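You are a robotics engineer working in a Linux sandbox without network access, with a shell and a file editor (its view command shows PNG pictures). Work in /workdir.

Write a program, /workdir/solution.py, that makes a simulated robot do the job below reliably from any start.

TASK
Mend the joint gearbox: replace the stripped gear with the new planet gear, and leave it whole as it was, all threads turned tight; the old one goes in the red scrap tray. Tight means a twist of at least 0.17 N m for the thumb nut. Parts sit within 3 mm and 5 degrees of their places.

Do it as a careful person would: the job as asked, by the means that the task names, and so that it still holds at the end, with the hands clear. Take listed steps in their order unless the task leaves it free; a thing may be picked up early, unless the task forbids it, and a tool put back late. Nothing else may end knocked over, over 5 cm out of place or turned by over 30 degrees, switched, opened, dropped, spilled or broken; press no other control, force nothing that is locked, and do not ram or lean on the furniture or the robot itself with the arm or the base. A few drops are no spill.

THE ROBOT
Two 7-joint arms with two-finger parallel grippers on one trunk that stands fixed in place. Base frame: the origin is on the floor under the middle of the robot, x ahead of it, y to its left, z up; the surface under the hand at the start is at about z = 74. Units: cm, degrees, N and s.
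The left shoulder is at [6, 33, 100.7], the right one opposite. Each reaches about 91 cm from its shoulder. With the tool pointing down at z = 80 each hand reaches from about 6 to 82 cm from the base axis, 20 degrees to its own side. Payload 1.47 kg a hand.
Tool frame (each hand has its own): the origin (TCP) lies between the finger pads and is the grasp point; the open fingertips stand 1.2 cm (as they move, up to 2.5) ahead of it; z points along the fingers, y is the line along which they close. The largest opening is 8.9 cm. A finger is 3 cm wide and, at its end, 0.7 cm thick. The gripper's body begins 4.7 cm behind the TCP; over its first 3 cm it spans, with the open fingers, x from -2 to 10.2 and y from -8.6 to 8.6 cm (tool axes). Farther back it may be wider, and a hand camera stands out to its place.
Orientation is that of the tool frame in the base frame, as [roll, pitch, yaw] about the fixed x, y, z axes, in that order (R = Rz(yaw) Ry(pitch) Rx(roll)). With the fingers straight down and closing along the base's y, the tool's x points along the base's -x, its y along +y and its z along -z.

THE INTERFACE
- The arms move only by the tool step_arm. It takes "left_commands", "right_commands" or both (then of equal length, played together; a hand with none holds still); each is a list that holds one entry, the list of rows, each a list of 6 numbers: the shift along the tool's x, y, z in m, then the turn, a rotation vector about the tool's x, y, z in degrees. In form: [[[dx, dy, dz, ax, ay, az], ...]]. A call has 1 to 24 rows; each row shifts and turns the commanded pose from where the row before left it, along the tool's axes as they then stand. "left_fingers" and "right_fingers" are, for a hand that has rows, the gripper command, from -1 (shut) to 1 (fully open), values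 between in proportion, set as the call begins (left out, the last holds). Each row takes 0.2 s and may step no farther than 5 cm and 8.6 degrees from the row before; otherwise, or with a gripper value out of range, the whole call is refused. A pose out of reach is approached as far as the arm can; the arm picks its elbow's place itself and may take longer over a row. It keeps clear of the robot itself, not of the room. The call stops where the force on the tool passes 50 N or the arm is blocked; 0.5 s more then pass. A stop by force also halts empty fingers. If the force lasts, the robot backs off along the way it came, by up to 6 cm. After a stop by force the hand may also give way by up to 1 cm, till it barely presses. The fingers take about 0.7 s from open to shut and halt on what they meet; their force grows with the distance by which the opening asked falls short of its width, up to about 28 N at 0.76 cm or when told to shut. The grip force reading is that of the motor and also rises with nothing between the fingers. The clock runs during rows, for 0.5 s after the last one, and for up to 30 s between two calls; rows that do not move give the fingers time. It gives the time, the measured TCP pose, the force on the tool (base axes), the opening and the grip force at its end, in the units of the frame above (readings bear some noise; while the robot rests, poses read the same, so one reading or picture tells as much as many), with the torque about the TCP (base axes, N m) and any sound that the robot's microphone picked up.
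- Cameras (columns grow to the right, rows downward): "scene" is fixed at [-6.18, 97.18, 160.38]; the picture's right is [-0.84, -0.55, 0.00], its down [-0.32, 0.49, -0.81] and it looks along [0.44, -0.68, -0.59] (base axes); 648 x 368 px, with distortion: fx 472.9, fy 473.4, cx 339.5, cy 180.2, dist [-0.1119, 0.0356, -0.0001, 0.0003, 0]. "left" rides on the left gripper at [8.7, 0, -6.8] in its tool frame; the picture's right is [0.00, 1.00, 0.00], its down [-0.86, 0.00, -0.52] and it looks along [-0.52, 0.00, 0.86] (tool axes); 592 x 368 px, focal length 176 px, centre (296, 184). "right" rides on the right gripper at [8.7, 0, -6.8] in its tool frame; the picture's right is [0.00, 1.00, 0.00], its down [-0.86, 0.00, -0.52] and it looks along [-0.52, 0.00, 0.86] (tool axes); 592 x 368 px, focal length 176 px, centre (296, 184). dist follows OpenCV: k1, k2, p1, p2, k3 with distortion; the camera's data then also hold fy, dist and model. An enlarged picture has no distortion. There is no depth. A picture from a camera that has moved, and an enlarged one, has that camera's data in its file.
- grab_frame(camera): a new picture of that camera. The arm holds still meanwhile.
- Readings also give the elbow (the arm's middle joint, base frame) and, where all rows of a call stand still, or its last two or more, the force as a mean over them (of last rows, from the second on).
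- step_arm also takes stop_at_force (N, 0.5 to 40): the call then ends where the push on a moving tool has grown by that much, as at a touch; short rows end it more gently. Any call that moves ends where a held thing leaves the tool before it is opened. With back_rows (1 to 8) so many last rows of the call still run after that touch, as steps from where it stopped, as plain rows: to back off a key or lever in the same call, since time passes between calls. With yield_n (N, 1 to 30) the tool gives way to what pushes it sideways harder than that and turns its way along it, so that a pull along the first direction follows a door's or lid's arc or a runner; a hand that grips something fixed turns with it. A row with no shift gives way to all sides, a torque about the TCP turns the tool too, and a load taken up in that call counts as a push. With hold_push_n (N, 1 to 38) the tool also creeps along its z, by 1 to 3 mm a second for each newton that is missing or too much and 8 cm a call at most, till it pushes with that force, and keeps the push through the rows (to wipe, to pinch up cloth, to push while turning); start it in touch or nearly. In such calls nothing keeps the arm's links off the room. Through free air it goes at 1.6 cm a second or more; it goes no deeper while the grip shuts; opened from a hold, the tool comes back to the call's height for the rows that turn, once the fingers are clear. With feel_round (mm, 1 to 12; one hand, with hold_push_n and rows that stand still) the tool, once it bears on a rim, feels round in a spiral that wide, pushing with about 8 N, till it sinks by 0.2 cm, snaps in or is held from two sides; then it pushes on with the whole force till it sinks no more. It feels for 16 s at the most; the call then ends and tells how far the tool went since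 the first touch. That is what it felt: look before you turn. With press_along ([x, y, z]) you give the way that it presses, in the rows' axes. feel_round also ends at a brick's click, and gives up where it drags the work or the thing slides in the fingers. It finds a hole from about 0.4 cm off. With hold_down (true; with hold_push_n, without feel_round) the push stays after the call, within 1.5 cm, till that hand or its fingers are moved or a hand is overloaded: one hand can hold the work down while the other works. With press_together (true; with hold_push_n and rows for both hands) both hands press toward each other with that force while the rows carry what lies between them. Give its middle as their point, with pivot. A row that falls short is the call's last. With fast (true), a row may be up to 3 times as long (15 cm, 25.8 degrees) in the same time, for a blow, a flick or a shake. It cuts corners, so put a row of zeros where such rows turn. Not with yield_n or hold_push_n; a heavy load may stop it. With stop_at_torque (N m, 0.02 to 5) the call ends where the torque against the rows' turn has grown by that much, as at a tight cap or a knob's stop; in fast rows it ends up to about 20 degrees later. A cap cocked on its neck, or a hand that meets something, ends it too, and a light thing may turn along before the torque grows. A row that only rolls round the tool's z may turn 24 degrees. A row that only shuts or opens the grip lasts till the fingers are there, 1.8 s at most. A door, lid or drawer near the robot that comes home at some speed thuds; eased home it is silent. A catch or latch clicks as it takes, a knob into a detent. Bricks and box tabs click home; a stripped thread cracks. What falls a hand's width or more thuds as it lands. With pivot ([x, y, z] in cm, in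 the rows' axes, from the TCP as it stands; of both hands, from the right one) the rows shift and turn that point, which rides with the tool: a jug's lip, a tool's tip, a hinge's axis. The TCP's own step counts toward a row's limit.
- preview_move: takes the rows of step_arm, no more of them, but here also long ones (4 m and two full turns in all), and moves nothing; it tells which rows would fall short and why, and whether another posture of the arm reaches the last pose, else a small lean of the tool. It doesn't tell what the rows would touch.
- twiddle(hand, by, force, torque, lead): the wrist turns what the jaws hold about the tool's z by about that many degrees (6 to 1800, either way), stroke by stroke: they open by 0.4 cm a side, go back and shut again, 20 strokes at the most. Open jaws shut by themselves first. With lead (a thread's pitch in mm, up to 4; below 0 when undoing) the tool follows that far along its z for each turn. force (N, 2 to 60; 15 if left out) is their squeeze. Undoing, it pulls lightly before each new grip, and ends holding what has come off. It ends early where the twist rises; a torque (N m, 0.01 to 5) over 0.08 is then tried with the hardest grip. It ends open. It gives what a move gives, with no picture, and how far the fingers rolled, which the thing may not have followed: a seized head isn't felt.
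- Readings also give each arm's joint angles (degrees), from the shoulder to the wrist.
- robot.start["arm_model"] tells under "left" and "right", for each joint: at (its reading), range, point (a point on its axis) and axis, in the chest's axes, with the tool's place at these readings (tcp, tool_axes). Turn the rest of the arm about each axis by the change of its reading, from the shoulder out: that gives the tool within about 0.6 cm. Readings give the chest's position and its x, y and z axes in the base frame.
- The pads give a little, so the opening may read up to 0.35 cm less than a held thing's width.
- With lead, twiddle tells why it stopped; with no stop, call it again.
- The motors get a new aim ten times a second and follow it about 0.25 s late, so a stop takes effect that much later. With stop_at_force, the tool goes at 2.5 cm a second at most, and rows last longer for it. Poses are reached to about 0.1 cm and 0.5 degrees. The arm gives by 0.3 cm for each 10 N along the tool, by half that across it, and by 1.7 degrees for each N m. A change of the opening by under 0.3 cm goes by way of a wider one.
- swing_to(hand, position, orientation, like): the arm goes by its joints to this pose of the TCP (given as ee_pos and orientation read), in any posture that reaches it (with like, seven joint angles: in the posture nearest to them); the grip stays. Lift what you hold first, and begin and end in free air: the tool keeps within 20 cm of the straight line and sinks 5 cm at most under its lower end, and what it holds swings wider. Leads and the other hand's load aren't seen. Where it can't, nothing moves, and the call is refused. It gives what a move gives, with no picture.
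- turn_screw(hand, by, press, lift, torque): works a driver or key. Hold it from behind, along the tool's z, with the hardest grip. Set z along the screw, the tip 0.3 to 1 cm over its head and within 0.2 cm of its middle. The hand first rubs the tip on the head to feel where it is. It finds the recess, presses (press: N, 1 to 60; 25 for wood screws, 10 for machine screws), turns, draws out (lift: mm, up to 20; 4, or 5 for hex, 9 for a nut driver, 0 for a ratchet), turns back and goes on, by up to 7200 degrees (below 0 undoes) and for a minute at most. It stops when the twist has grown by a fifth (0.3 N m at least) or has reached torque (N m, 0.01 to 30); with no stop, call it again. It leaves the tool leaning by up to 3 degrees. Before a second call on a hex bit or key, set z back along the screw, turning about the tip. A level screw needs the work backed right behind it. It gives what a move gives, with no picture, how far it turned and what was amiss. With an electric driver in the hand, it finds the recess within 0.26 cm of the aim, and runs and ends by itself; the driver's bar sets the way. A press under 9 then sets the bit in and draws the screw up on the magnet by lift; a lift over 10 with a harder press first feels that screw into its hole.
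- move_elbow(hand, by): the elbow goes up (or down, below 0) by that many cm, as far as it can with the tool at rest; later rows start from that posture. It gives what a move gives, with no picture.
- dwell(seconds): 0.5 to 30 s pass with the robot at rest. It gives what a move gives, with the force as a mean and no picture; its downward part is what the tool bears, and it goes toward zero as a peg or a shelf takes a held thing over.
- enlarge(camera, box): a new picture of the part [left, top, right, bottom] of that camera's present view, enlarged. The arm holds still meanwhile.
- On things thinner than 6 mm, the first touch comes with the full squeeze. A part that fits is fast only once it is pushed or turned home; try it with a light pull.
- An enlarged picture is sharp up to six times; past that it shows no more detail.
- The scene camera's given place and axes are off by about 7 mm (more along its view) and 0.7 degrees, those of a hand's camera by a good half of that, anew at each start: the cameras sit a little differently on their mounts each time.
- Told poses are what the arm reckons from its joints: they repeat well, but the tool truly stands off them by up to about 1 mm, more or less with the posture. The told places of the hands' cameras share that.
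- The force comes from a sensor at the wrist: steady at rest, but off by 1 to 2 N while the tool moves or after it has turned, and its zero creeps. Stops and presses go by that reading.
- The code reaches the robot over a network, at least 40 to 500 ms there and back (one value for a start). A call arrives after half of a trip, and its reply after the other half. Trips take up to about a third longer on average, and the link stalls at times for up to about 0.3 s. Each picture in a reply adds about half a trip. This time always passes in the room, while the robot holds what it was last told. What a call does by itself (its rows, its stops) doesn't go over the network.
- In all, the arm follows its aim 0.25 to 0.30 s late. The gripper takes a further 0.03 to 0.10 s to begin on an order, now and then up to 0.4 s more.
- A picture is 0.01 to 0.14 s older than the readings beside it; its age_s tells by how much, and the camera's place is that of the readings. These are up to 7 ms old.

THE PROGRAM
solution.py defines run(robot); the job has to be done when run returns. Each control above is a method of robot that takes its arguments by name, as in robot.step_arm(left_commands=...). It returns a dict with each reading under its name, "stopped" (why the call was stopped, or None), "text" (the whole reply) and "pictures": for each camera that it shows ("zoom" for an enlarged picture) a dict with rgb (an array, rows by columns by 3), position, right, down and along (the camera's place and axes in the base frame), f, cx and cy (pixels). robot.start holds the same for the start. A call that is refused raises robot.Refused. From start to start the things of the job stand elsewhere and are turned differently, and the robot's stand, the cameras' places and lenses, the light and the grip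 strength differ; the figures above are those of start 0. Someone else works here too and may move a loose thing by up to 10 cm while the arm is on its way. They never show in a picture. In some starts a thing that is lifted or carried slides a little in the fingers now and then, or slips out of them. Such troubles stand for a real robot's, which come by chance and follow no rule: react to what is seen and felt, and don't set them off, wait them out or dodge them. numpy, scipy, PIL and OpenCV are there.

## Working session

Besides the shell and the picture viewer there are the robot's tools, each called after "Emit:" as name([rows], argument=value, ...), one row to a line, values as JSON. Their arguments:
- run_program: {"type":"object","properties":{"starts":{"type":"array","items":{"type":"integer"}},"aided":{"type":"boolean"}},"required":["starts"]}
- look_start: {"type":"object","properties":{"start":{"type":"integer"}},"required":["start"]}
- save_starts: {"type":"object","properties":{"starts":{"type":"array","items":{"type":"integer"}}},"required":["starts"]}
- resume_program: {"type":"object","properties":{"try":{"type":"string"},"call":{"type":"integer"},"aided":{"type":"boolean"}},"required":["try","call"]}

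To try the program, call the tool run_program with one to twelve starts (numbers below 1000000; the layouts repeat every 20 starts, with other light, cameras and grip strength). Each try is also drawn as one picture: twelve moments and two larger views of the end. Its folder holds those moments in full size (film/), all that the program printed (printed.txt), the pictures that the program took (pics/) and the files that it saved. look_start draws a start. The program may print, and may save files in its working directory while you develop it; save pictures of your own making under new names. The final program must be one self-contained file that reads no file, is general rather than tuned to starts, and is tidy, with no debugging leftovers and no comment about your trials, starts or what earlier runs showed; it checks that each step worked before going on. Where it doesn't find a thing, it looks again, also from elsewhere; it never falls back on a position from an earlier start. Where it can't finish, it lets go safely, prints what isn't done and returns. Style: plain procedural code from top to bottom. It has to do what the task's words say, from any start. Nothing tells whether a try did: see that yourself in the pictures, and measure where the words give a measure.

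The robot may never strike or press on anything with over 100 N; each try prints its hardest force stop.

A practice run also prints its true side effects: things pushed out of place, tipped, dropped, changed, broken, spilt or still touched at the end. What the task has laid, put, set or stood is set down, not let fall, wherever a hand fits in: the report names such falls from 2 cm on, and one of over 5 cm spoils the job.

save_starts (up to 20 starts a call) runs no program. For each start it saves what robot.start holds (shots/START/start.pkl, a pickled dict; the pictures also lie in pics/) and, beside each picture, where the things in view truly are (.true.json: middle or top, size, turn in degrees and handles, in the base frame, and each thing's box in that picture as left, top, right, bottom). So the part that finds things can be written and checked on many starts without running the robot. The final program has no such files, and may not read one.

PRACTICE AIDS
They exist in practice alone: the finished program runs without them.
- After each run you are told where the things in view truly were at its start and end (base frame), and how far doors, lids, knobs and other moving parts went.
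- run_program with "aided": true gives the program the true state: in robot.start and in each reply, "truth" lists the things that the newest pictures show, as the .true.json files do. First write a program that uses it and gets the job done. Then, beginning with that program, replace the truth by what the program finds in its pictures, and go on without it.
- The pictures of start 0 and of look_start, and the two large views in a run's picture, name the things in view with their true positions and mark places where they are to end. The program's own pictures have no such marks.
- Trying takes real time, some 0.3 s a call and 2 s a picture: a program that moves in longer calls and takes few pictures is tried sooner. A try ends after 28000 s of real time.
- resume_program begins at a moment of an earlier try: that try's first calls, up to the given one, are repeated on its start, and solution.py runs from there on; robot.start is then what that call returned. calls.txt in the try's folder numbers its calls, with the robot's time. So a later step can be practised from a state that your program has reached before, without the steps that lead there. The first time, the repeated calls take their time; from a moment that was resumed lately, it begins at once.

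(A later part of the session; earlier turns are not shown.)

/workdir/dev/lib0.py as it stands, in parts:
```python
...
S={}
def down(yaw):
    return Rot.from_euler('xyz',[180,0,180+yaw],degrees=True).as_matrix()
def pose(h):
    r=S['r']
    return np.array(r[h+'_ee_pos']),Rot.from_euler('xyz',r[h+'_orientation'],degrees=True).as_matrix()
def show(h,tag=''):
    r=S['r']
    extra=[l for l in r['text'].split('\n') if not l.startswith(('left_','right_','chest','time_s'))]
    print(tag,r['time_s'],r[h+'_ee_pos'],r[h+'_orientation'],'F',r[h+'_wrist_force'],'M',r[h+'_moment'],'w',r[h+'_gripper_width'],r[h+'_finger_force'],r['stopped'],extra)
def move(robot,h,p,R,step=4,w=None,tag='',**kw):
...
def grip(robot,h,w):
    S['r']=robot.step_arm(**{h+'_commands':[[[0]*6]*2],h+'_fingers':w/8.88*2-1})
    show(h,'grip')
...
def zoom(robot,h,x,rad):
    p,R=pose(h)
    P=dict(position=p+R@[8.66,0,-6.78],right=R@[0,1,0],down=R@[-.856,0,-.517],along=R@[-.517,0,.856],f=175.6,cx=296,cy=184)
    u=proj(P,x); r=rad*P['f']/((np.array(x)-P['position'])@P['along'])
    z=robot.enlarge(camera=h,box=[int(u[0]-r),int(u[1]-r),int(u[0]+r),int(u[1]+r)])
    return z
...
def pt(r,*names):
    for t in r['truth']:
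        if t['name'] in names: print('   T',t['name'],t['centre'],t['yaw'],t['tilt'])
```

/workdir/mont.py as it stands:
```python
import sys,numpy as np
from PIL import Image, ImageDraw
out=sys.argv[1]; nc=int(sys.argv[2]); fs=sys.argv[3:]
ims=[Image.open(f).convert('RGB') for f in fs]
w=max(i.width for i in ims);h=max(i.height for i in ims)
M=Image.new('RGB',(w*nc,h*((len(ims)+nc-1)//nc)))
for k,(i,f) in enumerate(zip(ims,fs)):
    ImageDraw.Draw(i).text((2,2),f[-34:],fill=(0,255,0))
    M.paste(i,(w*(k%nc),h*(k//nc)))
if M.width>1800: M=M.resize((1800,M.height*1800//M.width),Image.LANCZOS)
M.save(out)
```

```bash
cd /workdir; head -14 runs/004_start0/printed.txt | cut -c1-190; tail -3 runs/004_start0/calls.txt; sed -i "s/('left_','right_','chest','time_s')/('left','right','chest','time_s')/" dev/lib0.py; ls runs/004_start0/pics/*zoom*.png; python3 mont.py /tmp/a.png 3 $(ls runs/004_start0/pics/*zoom*.png | sed -n '1p;2p;$p')
```

```text
/workdir/runs/004_start0
[ 35.  45. 110.] 1.3 [34.98, 45.05, 109.98] [-179.8, 0.2, 179.9] F [0.1, -0.2, -0.2] M [0.04, 0.02, 0.0] w 8.88 0.1 None ["left joints allow a turn about the tool's z of: [360.0, -100.0]"]
[33. -5. 85.] 3.6 [33.03, -4.98, 85.05] [-179.9, -0.1, 179.9] F [0.2, 0.3, 0.3] M [-0.05, 0.03, 0.02] w 2.37 0.2 None ["right joints allow a turn about the tool's z of: [310.0, -40.0]"]
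[33. -5. 78.] 4.7 [32.93, -4.97, 78.01] [180.0, 0.0, 179.9] F [0.1, -0.2, 0.2] M [0.02, 0.01, 0.01] w 2.37 0.1 None ["right joints allow a turn about the tool's z of: [310.0, -40.0]"]
[33. -5. 78.] 5.7 [33.09, -5.04, 77.88] [179.9, 0.1, 179.9] F [0.3, -0.2, 0.2] M [0.01, 0.03, 0.01] w 2.37 0.1 None ["right joints allow a turn about the tool's z of: [310.0, -40.0]"]
[33. -5. 75.] 8.8 [33.11, -5.0, 76.54] [179.9, 0.1, 179.9] F [-0.3, -0.2, 0.7] M [0.03, -0.04, 0.0] w 2.37 0.4 stopped in row 12 (right hand): the force on the tool changed by as much as was
grip 9.9 [33.11, -5.0, 76.54] [179.9, 0.1, 179.9] F [-0.3, -0.3, 0.4] M [0.03, -0.06, 0.0] w 2.37 0.0 None ["right joints allow a turn about the tool's z of: [350.0, -50.0]"]
[33. -5. 78.] 11.4 [32.92, -5.03, 78.03] [179.9, 0.1, -179.6] F [-0.3, 0.3, -0.2] M [-0.04, -0.04, 0.0] w 3.57 0.1 None ["right joints allow a turn about the tool's z of: [310.0, -40.0]"]
[33. -5. 75.] 14.7 [32.94, -4.97, 76.48] [-180.0, 0.0, 179.9] F [0.2, -0.4, 0.4] M [0.05, 0.02, 0.0] w 3.57 0.1 stopped in row 13 (right hand): the force on the tool changed by as much as wa
[33. -5. 90.] 16.2 [33.04, -5.15, 89.94] [179.9, 0.1, 180.0] F [0.1, -0.2, 0.1] M [0.02, 0.01, 0.0] w 3.57 0.1 None ["right joints allow a turn about the tool's z of: [350.0, -40.0]"]
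[36.1 13.4 89.4] 18.1 [36.09, 13.57, 89.36] [-179.8, 0.0, 150.2] F [-0.1, -0.3, 0.4] M [0.02, -0.03, 0.01] w 3.57 0.0 None ["right joints allow a turn about the tool's z of: [300.0, -120.0]"
[36.1 13.4 86.4] 19.0 [36.08, 13.33, 86.55] [-179.9, 0.0, 150.2] F [0.0, 0.0, 0.7] M [-0.02, -0.02, 0.01] w 3.57 0.0 None ["right joints allow a turn about the tool's z of: [300.0, -120.0]"]
[36.1 13.4 84.3] 21.1 [36.17, 13.35, 84.16] [-179.9, 0.0, 149.7] F [0.2, -0.4, -0.1] M [0.07, 0.03, 0.0] w 3.57 0.1 None ["right joints allow a turn about the tool's z of: [300.0, -120.0]"]
[36.1 13.4 84.3] 22.0 [36.07, 13.47, 84.3] [-179.9, 0.0, 149.7] F [0.4, -0.4, 0.0] M [0.09, 0.07, 0.01] w 3.57 0.0 None ["right joints allow a turn about the tool's z of: [300.0, -120.0]"]
26 189.9 s enlarge
27 223.2 s twiddle
28 223.4 s enlarge
runs/004_start0/pics/015_zoom.png
runs/004_start0/pics/020_zoom.png
runs/004_start0/pics/023_zoom.png
runs/004_start0/pics/026_zoom.png
runs/004_start0/pics/029_zoom.png
runs/004_start0/pics/032_zoom.png
runs/004_start0/pics/035_zoom.png
runs/004_start0/pics/038_zoom.png
```

View /tmp/a.png

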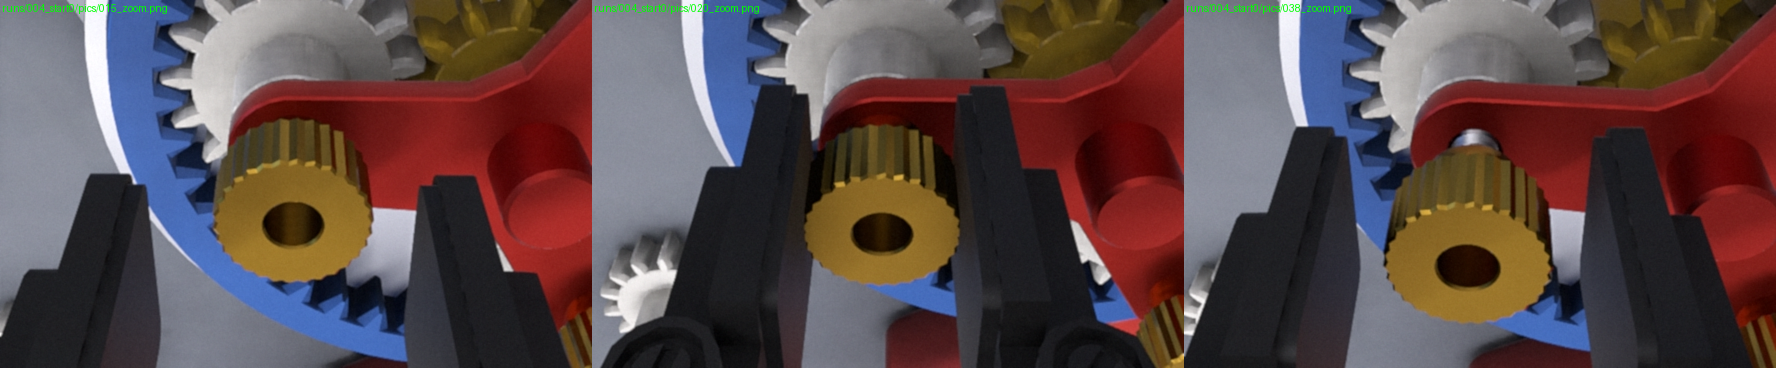

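```bash
cd /workdir; cat dev/lib0.py - > solution.py <<'E'
import time
def still(robot,h,n=1):
    S['r']=robot.step_arm(**{h+'_commands':[[[0]*6]*n]}); show(h,'still')
def run(robot):
    S['r']=robot.dwell(seconds=.5);h='right'
    show(h)
    n=np.array([36.15,13.38,82.4])
    t=time.time()
    S['r']=robot.twiddle(hand=h,by=-1080,force=30,lead=-1.25)
    show(h,'tw');print(time.time()-t)
    pt(zoom(robot,h,n,3),'thumb nut')
    p,R=pose(h)
    move(robot,h,p+[0,0,3],R,step=.3,stop_at_force=6)
    still(robot,h);still(robot,h)
    move(robot,h,p+[0,0,3],down(-30))
    still(robot,h);still(robot,h)
    pt(zoom(robot,h,n+[0,0,1],3),'thumb nut')
    move(robot,h,p+[-6,3,3],down(-30))
    still(robot,h);still(robot,h)
    pt(zoom(robot,h,n,1.5),'thumb nut')
    move(robot,h,[30,-5,90],down(0))
    still(robot,h);still(robot,h);still(robot,h)
    for d in [[.03,0,0],[.03,0,0],[.03,0,0],[-.03,0,0],[-.03,0,0],[-.03,0,0],[0,.05,0],[0,.05,0],[0,-.05,0],[0,-.05,0]]:
        S['r']=robot.step_arm(right_commands=[[[d[0]/100,d[1]/100,d[2]/100,0,0,0],[0]*6,[0]*6]]);show(h,str(d))
    move(robot,h,[30,-5,79],down(0))
    for i in range(3):
        S['r']=robot.dwell(seconds=.5);show(h,'dwell')
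    move(robot,h,[30,-5,75],down(0),step=.15,stop_at_force=3)
    grip(robot,h,4)
    move(robot,h,[30,-5,84],down(0))
    pt(zoom(robot,h,[30,-5,75],3),'thumb nut')
    move(robot,h,[22,-5,79],down(0))
    pt(zoom(robot,h,[30,-5,75],2),'thumb nut')
E
```

```text
(no output)
```

Emit:
resume_program(try="004_start0", call=28, aided=true)

```text
start 0: the program ran to its end; ended at 289 s after 38 calls; force stops 0; side effects: none; picture: runs/005_start0/film.png
truly, at the start (base frame, cm): joint motor middle [38.3, 16.8, 78.2], turned -92.0 degrees; ring gear middle [38.3, 16.8, 78.9], turned -2.0 degrees; sun gear middle [38.3, 16.8, 79.6], turned -92.0 degrees; planet gear middle [42.4, 16.7, 79.6], turned -2.0 degrees; planet gear middle [43.9, 0.9, 75.3], turned 56.0 degrees; planet gear middle [36.1, 13.4, 79.6], turned -122.0 degrees; keeper plate middle [39.3, 16.8, 81.9], turned -92.0 degrees; thumb nut middle [42.3, 16.7, 82.4], turned -92.0 degrees; thumb nut middle [36.4, 20.4, 82.4], turned -92.0 degrees; thumb nut middle [36.1, 13.4, 82.4], turned -92.0 degrees; stripped gear middle [36.4, 20.4, 79.6], turned 118.0 degrees; red scrap tray top [54.1, 11.7, 74.4], turned 91.0 degrees; scrap tray middle [54.1, 11.7, 75.5], turned 91.0 degrees; gearbox leaflet middle [73.2, 5.9, 87.3], turned -95.0 degrees; orange plug middle [39.4, -26.9, 74.7], turned 0.0 degrees
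truly, at the end (base frame, cm): joint motor middle [38.3, 16.8, 78.2], turned -92.0 degrees; ring gear middle [38.3, 16.8, 78.9], turned -2.0 degrees; sun gear middle [38.3, 16.8, 79.6], turned -92.0 degrees; planet gear middle [42.3, 16.7, 79.6], turned -2.0 degrees; planet gear middle [43.9, 0.9, 75.3], turned 56.0 degrees; planet gear middle [36.1, 13.4, 79.6], turned -122.0 degrees; keeper plate middle [39.3, 16.8, 81.9], turned -92.0 degrees; thumb nut middle [42.3, 16.7, 82.4], turned -92.0 degrees; thumb nut middle [36.4, 20.4, 82.4], turned -92.0 degrees; thumb nut middle [29.9, -5.0, 74.9], turned 115.0 degrees; stripped gear middle [36.4, 20.3, 79.6], turned 118.0 degrees; red scrap tray top [54.1, 11.7, 74.4], turned 91.0 degrees; black plug middle [27.0, -26.9, 74.6], turned 0.0 degrees; red plug middle [33.2, -26.9, 74.7], turned 0.0 degrees; orange plug middle [39.4, -26.9, 74.7], turned 0.0 degrees; scrap tray middle [54.1, 11.7, 75.5], turned 91.0 degrees
, 90.03] [-179.8, 0.0, 179.9] F [-0.2, 0.5, -0.5] M [-0.14, -0.05, 0.03] w 2.37 28.0 None []
[-0.03, 0, 0] 267.6 [29.88, -5.01, 90.03] [-179.8, 0.0, 179.9] F [-0.2, 0.5, -0.4] M [-0.14, -0.04, 0.03] w 2.37 27.8 None []
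[-0.03, 0, 0] 268.9 [29.87, -5.01, 90.03] [-179.8, 0.0, 179.9] F [-0.3, 0.5, -0.4] M [-0.14, -0.05, 0.02] w 2.37 28.4 None []
[-0.03, 0, 0] 270.3 [29.88, -5.01, 90.03] [-179.8, 0.0, 179.9] F [-0.3, 0.5, -0.4] M [-0.13, -0.06, 0.03] w 2.37 27.8 None []
[0, 0.05, 0] 271.6 [29.95, -4.98, 90.03] [-179.8, 0.0, 179.9] F [-0.2, 0.4, -0.4] M [-0.13, -0.06, 0.02] w 2.37 27.8 None []
[0, 0.05, 0] 272.9 [29.88, -4.85, 90.01] [-179.8, 0.0, 179.9] F [-0.6, 0.7, -0.3] M [-0.16, -0.1, 0.03] w 2.37 28.1 None []
[0, -0.05, 0] 274.2 [29.96, -4.94, 89.99] [-179.8, 0.0, 179.9] F [-0.6, 0.6, -0.4] M [-0.15, -0.11, 0.04] w 2.37 28.6 None []
[0, -0.05, 0] 275.6 [29.96, -4.94, 89.99] [-179.8, 0.0, 179.9] F [-0.6, 0.5, -0.4] M [-0.15, -0.12, 0.04] w 2.37 27.6 None []
[30. -5. 79.] 276.9 [29.92, -4.99, 79.05] [179.9, -0.1, 179.9] F [-0.5, 0.6, -0.3] M [-0.14, -0.09, 0.03] w 2.37 28.7 None []
dwell 278.1 [29.91, -5.0, 79.05] [179.9, -0.1, 179.9] F [-0.4, 0.5, -0.2] M [-0.13, -0.08, 0.03] w 2.37 28.4 None []
dwell 279.3 [29.91, -5.0, 79.05] [179.9, -0.1, 179.9] F [-0.4, 0.4, -0.3] M [-0.12, -0.07, 0.03] w 2.37 27.6 None []
dwell 280.5 [29.91, -5.0, 79.05] [179.9, -0.1, 179.9] F [-0.3, 0.5, -0.3] M [-0.13, -0.07, 0.04] w 2.37 27.7 None []
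[30. -5. 75.] 284.7 [29.92, -5.01, 76.84] [179.9, -0.1, 179.9] F [0.3, 0.2, 0.3] M [-0.01, 0.0, 0.0] w 2.37 27.7 stopped in row 18 (right hand): the force on the tool changed by as much as was asked; the commanded pose now lies on the row's line, as far along as the tool got ["stopped in row 18 (right hand): the force on the tool changed by as much as was asked; the commanded pose now lies on the row's line, as far along as the tool got"]
grip 286.1 [29.92, -5.01, 76.84] [179.9, -0.1, 179.9] F [0.2, -0.1, 0.2] M [0.0, 0.02, -0.02] w 3.96 0.0 None []
[30. -5. 84.] 287.2 [30.04, -4.98, 84.01] [179.7, 0.0, 179.8] F [0.0, 0.2, -0.2] M [-0.04, 0.0, -0.01] w 3.96 0.0 None []
   T thumb nut [42.3, 16.7, 82.4] -92.0 0
   T thumb nut [36.4, 20.4, 82.4] -92.0 0
   T thumb nut [29.9, -5.0, 74.9] 115.0 0
[22. -5. 79.] 288.8 [21.94, -5.1, 78.98] [-179.6, 0.2, -179.6] F [0.0, 0.1, 0.2] M [-0.03, 0.03, 0.0] w 3.96 0.1 None []
   T thumb nut [42.3, 16.7, 82.4] -92.0 0
   T thumb nut [36.4, 20.4, 82.4] -92.0 0
   T thumb nut [29.9, -5.0, 74.9] 115.0 0
```

```bash
cd /workdir; d=$(ls -d runs/* | tail -1); echo $d; cut -c1-330 $d/printed.txt; python3 mont.py /tmp/a.png 3 $(ls $d/pics/*zoom*.png | tail -5)
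```

```text
runs/005_start0
 224.7 [36.28, 13.42, 85.13] [-178.0, -0.9, 151.9] F [0.3, -0.6, 0.0] M [0.1, 0.06, 0.0] w 3.57 0.0 None []
tw 243.4 [36.25, 13.42, 85.71] [179.1, -1.8, -117.6] F [0.9, -1.1, -0.6] M [0.28, 0.16, -0.04] w 2.37 28.0 it has come off its thread and is still held ['fingers rolled: -270.0', 'strokes: 3', 'stopped: it has come off its thread and is still held']
24.551044702529907
   T thumb nut [42.3, 16.7, 82.4] -92.0 0
   T thumb nut [36.4, 20.4, 82.4] -92.0 0
   T thumb nut [36.1, 13.4, 83.8] 178.0 4
[36.25 13.42 88.71] 246.7 [36.28, 13.41, 88.68] [179.1, -1.8, -117.6] F [0.1, 0.2, -0.7] M [-0.03, 0.02, 0.01] w 2.37 27.5 None []
still 247.6 [36.28, 13.4, 88.66] [179.1, -1.8, -117.6] F [0.1, 0.2, -0.4] M [-0.02, 0.02, 0.02] w 2.37 27.7 None []
still 248.5 [36.28, 13.41, 88.66] [179.1, -1.8, -117.6] F [0.1, 0.2, -0.3] M [-0.02, 0.03, 0.01] w 2.37 27.6 None []
[36.25 13.42 88.71] 251.8 [36.33, 13.42, 88.66] [180.0, 0.2, 150.1] F [-0.6, 0.8, -0.3] M [-0.21, -0.13, 0.03] w 2.37 28.1 None []
still 252.7 [36.33, 13.41, 88.69] [180.0, 0.1, 150.2] F [-0.6, 0.8, -0.2] M [-0.22, -0.13, 0.05] w 2.37 27.3 None []
still 253.6 [36.33, 13.41, 88.68] [180.0, 0.1, 150.2] F [-0.6, 0.6, -0.3] M [-0.18, -0.13, 0.04] w 2.37 27.9 None []
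   T thumb nut [42.3, 16.7, 82.4] -92.0 0
   T thumb nut [36.4, 20.4, 82.4] -92.0 0
   T thumb nut [36.3, 13.4, 86.7] 86.0 2
[30.25 16.42 88.71] 255.2 [30.2, 16.43, 88.71] [-180.0, 0.0, 150.0] F [-0.4, 1.0, 0.1] M [-0.22, -0.09, 0.05] w 2.37 28.0 None []
still 256.1 [30.23, 16.41, 88.71] [-180.0, 0.0, 150.0] F [-0.5, 0.8, 0.0] M [-0.2, -0.1, 0.04] w 2.37 28.1 None []
still 257.0 [30.23, 16.41, 88.71] [-180.0, 0.0, 150.0] F [-0.4, 0.9, 0.1] M [-0.23, -0.09, 0.05] w 2.37 27.8 None []
   T thumb nut [42.3, 16.7, 82.4] -92.0 0
   T thumb nut [36.4, 20.4, 82.4] -92.0 0
   T thumb nut [30.2, 16.4, 86.8] 86.0 2
[30. -5. 90.] 259.5 [29.86, -5.04, 90.03] [-179.8, 0.0, 179.9] F [0.0, 0.6, -0.5] M [-0.14, -0.02, 0.03] w 2.37 27.6 None []
still 260.5 [29.87, -5.0, 90.03] [-179.8, 0.0, 179.9] F [-0.1, 0.5, -0.5] M [-0.14, -0.03, 0.02] w 2.37 27.8 None []
still 261.4 [29.87, -5.01, 90.03] [-179.8, 0.0, 179.9] F [-0.1, 0.4, -0.5] M [-0.12, -0.03, 0.03] w 2.37 27.7 None []
still 262.3 [29.87, -5.01, 90.03] [-179.8, 0.0, 179.9] F [-0.1, 0.4, -0.6] M [-0.13, -0.04, 0.03] w 2.37 28.0 None []
[0.03, 0, 0] 263.6 [29.87, -5.01, 90.03] [-179.8, 0.0, 179.9] F [-0.2, 0.4, -0.5] M [-0.13, -0.06, 0.03] w 2.37 28.2 None []
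[0.03, 0, 0] 264.9 [29.87, -5.01, 90.03] [-179.8, 0.0, 179.9] F [-0.2, 0.5, -0.4] M [-0.13, -0.05, 0.03] w 2.37 27.4 None []
[0.03, 0, 0] 266.3 [29.87, -5.01, 90.03] [-179.8, 0.0, 179.9] F [-0.2, 0.5, -0.5] M [-0.14, -0.05, 0.03] w 2.37 28.0 None []
[-0.03, 0, 0] 267.6 [29.88, -5.01, 90.03] [-179.8, 0.0, 179.9] F [-0.2, 0.5, -0.4] M [-0.14, -0.04, 0.03] w 2.37 27.8 None []
[-0.03, 0, 0] 268.9 [29.87, -5.01, 90.03] [-179.8, 0.0, 179.9] F [-0.3, 0.5, -0.4] M [-0.14, -0.05, 0.02] w 2.37 28.4 None []
[-0.03, 0, 0] 270.3 [29.88, -5.01, 90.03] [-179.8, 0.0, 179.9] F [-0.3, 0.5, -0.4] M [-0.13, -0.06, 0.03] w 2.37 27.8 None []
[0, 0.05, 0] 271.6 [29.95, -4.98, 90.03] [-179.8, 0.0, 179.9] F [-0.2, 0.4, -0.4] M [-0.13, -0.06, 0.02] w 2.37 27.8 None []
[0, 0.05, 0] 272.9 [29.88, -4.85, 90.01] [-179.8, 0.0, 179.9] F [-0.6, 0.7, -0.3] M [-0.16, -0.1, 0.03] w 2.37 28.1 None []
[0, -0.05, 0] 274.2 [29.96, -4.94, 89.99] [-179.8, 0.0, 179.9] F [-0.6, 0.6, -0.4] M [-0.15, -0.11, 0.04] w 2.37 28.6 None []
[0, -0.05, 0] 275.6 [29.96, -4.94, 89.99] [-179.8, 0.0, 179.9] F [-0.6, 0.5, -0.4] M [-0.15, -0.12, 0.04] w 2.37 27.6 None []
[30. -5. 79.] 276.9 [29.92, -4.99, 79.05] [179.9, -0.1, 179.9] F [-0.5, 0.6, -0.3] M [-0.14, -0.09, 0.03] w 2.37 28.7 None []
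dwell 278.1 [29.91, -5.0, 79.05] [179.9, -0.1, 179.9] F [-0.4, 0.5, -0.2] M [-0.13, -0.08, 0.03] w 2.37 28.4 None []
dwell 279.3 [29.91, -5.0, 79.05] [179.9, -0.1, 179.9] F [-0.4, 0.4, -0.3] M [-0.12, -0.07, 0.03] w 2.37 27.6 None []
dwell 280.5 [29.91, -5.0, 79.05] [179.9, -0.1, 179.9] F [-0.3, 0.5, -0.3] M [-0.13, -0.07, 0.04] w 2.37 27.7 None []
[30. -5. 75.] 284.7 [29.92, -5.01, 76.84] [179.9, -0.1, 179.9] F [0.3, 0.2, 0.3] M [-0.01, 0.0, 0.0] w 2.37 27.7 stopped in row 18 (right hand): the force on the tool changed by as much as was asked; the commanded pose now lies on the row's line, as far along as the tool got ["stopped in row 18 (right hand): the force on the too
grip 286.1 [29.92, -5.01, 76.84] [179.9, -0.1, 179.9] F [0.2, -0.1, 0.2] M [0.0, 0.02, -0.02] w 3.96 0.0 None []
[30. -5. 84.] 287.2 [30.04, -4.98, 84.01] [179.7, 0.0, 179.8] F [0.0, 0.2, -0.2] M [-0.04, 0.0, -0.01] w 3.96 0.0 None []
   T thumb nut [42.3, 16.7, 82.4] -92.0 0
   T thumb nut [36.4, 20.4, 82.4] -92.0 0
   T thumb nut [29.9, -5.0, 74.9] 115.0 0
[22. -5. 79.] 288.8 [21.94, -5.1, 78.98] [-179.6, 0.2, -179.6] F [0.0, 0.1, 0.2] M [-0.03, 0.03, 0.0] w 3.96 0.1 None []
   T thumb nut [42.3, 16.7, 82.4] -92.0 0
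   T thumb nut [36.4, 20.4, 82.4] -92.0 0
   T thumb nut [29.9, -5.0, 74.9] 115.0 0
```

View /tmp/a.png

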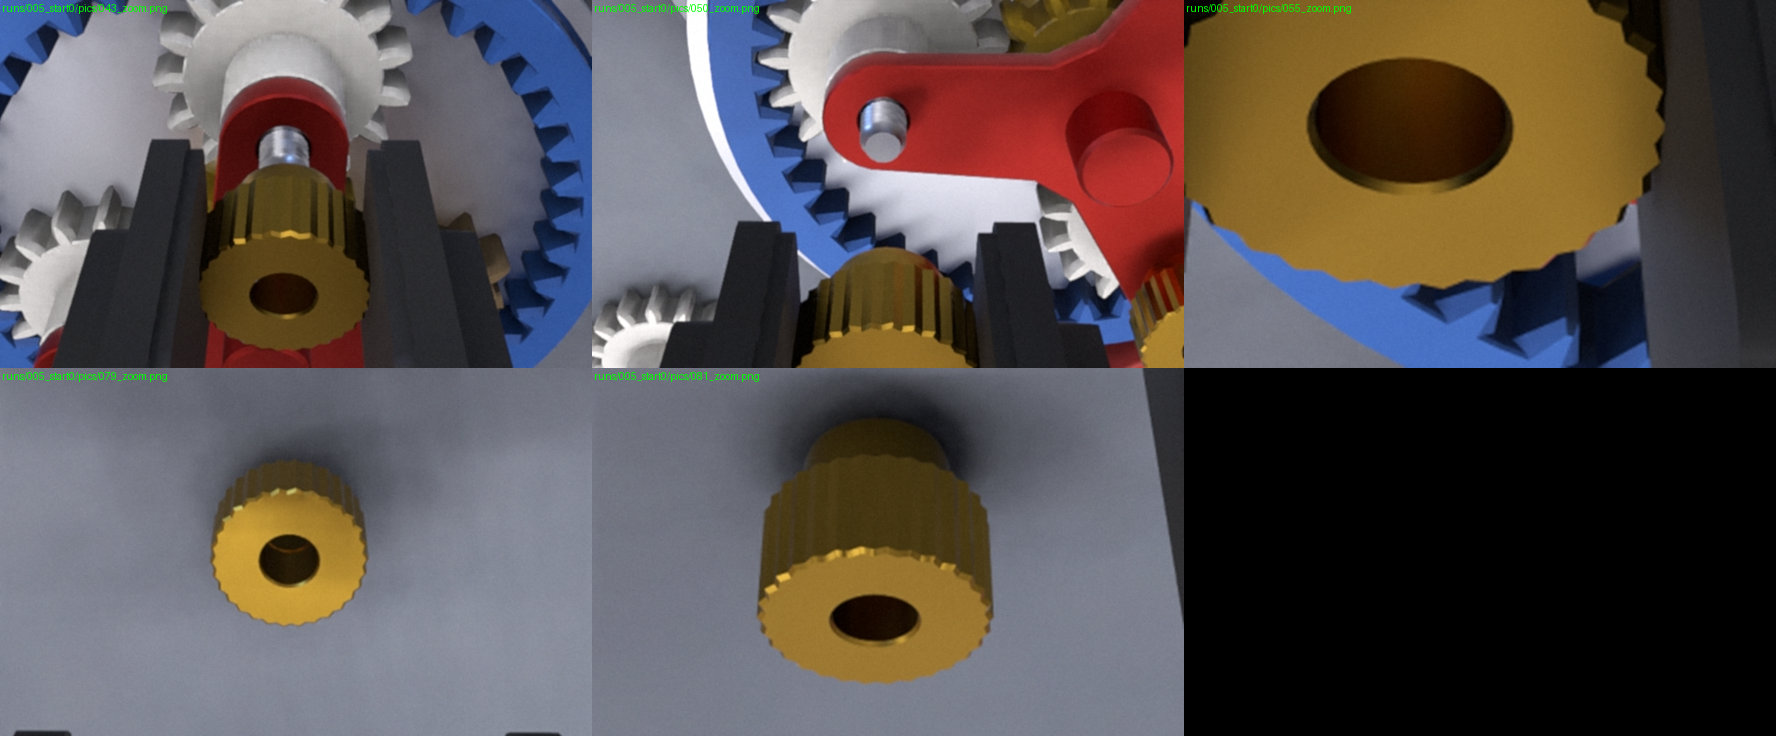

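```bash
cd /workdir; cat > dev/lib0.py <<'E'
import numpy as np, pickle, os, time
from scipy.spatial.transform import Rotation as Rot
np.set_printoptions(precision=3,suppress=True,linewidth=150)
S={'cmd':{}}
T0=time.time()
def down(yaw):
    return Rot.from_euler('xyz',[180,0,180+yaw],degrees=True).as_matrix()
def pose(h):
    r=S['r']
    return np.array(r[h+'_ee_pos']),Rot.from_euler('xyz',r[h+'_orientation'],degrees=True).as_matrix()
def cmd(h):
    return S['cmd'].get(h) or pose(h)
def yaw_of(R): return np.degrees(np.arctan2(-R[1,0],-R[0,0]))
def show(h,tag=''):
    r=S['r']
    extra=[l for l in r['text'].split('\n') if not l.startswith(('left','right','chest','time_s'))]
    print(tag,r['time_s'],r[h+'_ee_pos'],r[h+'_orientation'],'F',r[h+'_wrist_force'],'M',r[h+'_moment'],'w',r[h+'_gripper_width'],r[h+'_finger_force'],'j',r[h+'_joint angles'][0],r[h+'_joint angles'][6],*extra)
def rows_(robot,h,rows,w=None,tag='',**kw):
    p,R=cmd(h)
    if w is not None: kw[h+'_fingers']=w/8.88*2-1
    for i in range(0,len(rows),24):
        rr=[[float(x) for x in list(np.array(r[:3])/100)+list(r[3:])] for r in rows[i:i+24]]
        S['r']=robot.step_arm(**{h+'_commands':[rr]},**kw)
        if S['r']['stopped']: break
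    for r in rows:
        p=p+R@r[:3];R=R@Rot.from_rotvec(r[3:],degrees=True).as_matrix()
    S['cmd'][h]=None if S['r']['stopped'] or 'hold_push_n' in kw or 'yield_n' in kw else (p,R)
    show(h,tag)
    return S['r']
def move(robot,h,p,R,step=4,tag='',**kw):
    p=np.array(p,float)
    p0,R0=cmd(h)
    rv=Rot.from_matrix(R0.T@R).as_rotvec(degrees=True)
    n=int(max(np.linalg.norm(p-p0)/step,np.linalg.norm(rv)/8))+1
    rows=[];Rc=R0
    for i in range(n):
        rows.append(list(Rc.T@(p-p0)/n)+list(rv/n))
        Rc=Rc@Rot.from_rotvec(rv/n,degrees=True).as_matrix()
    return rows_(robot,h,rows,tag=tag+str(p),**kw)
def roll(robot,h,a,dz=0,pre=0,rate=23.9,post=[],**kw):
    n=int(abs(a)/rate)+1
    return rows_(robot,h,[[0]*6]*pre+[[0,0,dz/n,0,0,a/n]]*n+post,tag='roll %d'%a,**kw)
def grip(robot,h,w):
    rows_(robot,h,[[0]*6],w=w,tag='grip')
def proj(P,x):
    d=np.array(x)-P['position']
    return np.array([P['cx']+P['f']*(d@P['right'])/(d@P['along']),P['cy']+P['f']*(d@P['down'])/(d@P['along'])])
def zoom(robot,h,x,rad):
    p,R=pose(h)
    P=dict(position=p+R@[8.66,0,-6.78],right=R@[0,1,0],down=R@[-.856,0,-.517],along=R@[-.517,0,.856],f=175.6,cx=296,cy=184)
    u=proj(P,x); r=rad*P['f']/((np.array(x)-P['position'])@P['along'])
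    z=robot.enlarge(camera=h,box=[int(u[0]-r),int(u[1]-r),int(u[0]+r),int(u[1]+r)])
    return z
def truth(r):
    T={}
    for t in r['truth']: T.setdefault(t['name'],[]).append(t)
    return T
def pt(r,*names):
    print('   T',[(t['name'][:6],t['centre'],t['yaw'],t['tilt']) for t in r['truth'] if t['name'] in names])
def j7(h): return S['r'][h+'_joint angles'][6]
def studs(T):
    pts=[t['centre'][:2] for k in ['thumb nut','planet gear','stripped gear'] for t in T[k] if t['centre'][2]>78]
    c=np.mean(pts+[T['ring gear'][0]['centre'][:2]],0)
    a=T['ring gear'][0]['yaw']
    return c,a,[c+4.05*np.array([np.cos(np.radians(a+k*120)),np.sin(np.radians(a+k*120))]) for k in range(3)]
E
cat dev/lib0.py - > solution.py <<'E'
def run(robot):
    S['r']=robot.start;h='right'
    print('real',time.time()%10000)
    T=truth(robot.start)
    c,a,st=studs(T)
    move(robot,'left',np.array([35,45,110.]),down(0))
    print(robot.preview_move(right_commands=[[[0.1,0,0,0,0,0],[-0.6,0,0,0,0,0]]]))
    n=np.r_[st[2],84.3]
    move(robot,h,n+[0,0,4],down(0),w=3.4)
    roll(robot,h,-j7(h)-150 if 0 else 100)
    j=j7(h)
    try:
        roll(robot,h,150-j,rate=70,fast=True)
    except robot.Refused as e:
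        print(e); roll(robot,h,150-j)
    move(robot,h,n,cmd(h)[1],step=1)
    for k in range(10):
        grip(robot,h,0)
        try:
            roll(robot,h,-300,dz=-.125*300/360,post=[[0,0,-.2,0,0,0]] if k>4 else [])
        except robot.Refused as e:
            print(e); return
        if k>4:
            if abs(S['r'][h+'_wrist_force'][2])<2: break
            rows_(robot,h,[[0,0,.2,0,0,0]])
        roll(robot,h,300,pre=2,w=3.4)
    p,R=cmd(h)
    move(robot,h,p+[0,0,1.5],R,step=.3,stop_at_force=8)
    pt(zoom(robot,h,n,3),'thumb nut','joint motor')
    move(robot,h,n+[.1,0,1.5],R)
    move(robot,h,n+[.1,0,0],R,step=.1,stop_at_force=4)
    pt(zoom(robot,h,n,3),'thumb nut','joint motor')
    for k in range(10):
        r=roll(robot,h,300,dz=.125*300/360,stop_at_torque=.08)
        if r['stopped']: break
        roll(robot,h,-300,pre=2,w=3.4)
        if k==0:
            pt(zoom(robot,h,n,3),'thumb nut','joint motor')
            move(robot,h,np.r_[n[:2],cmd(h)[0][2]],R)
        grip(robot,h,2.15)
    pt(zoom(robot,h,n,3),'thumb nut','joint motor')
    S['r']=robot.twiddle(hand=h,by=360,force=15,torque=.22,lead=1.25);show(h,'tw')
    pt(zoom(robot,h,n,3),'thumb nut','joint motor')
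    print('real',time.time()%10000)
E
```

```text
(no output)
```

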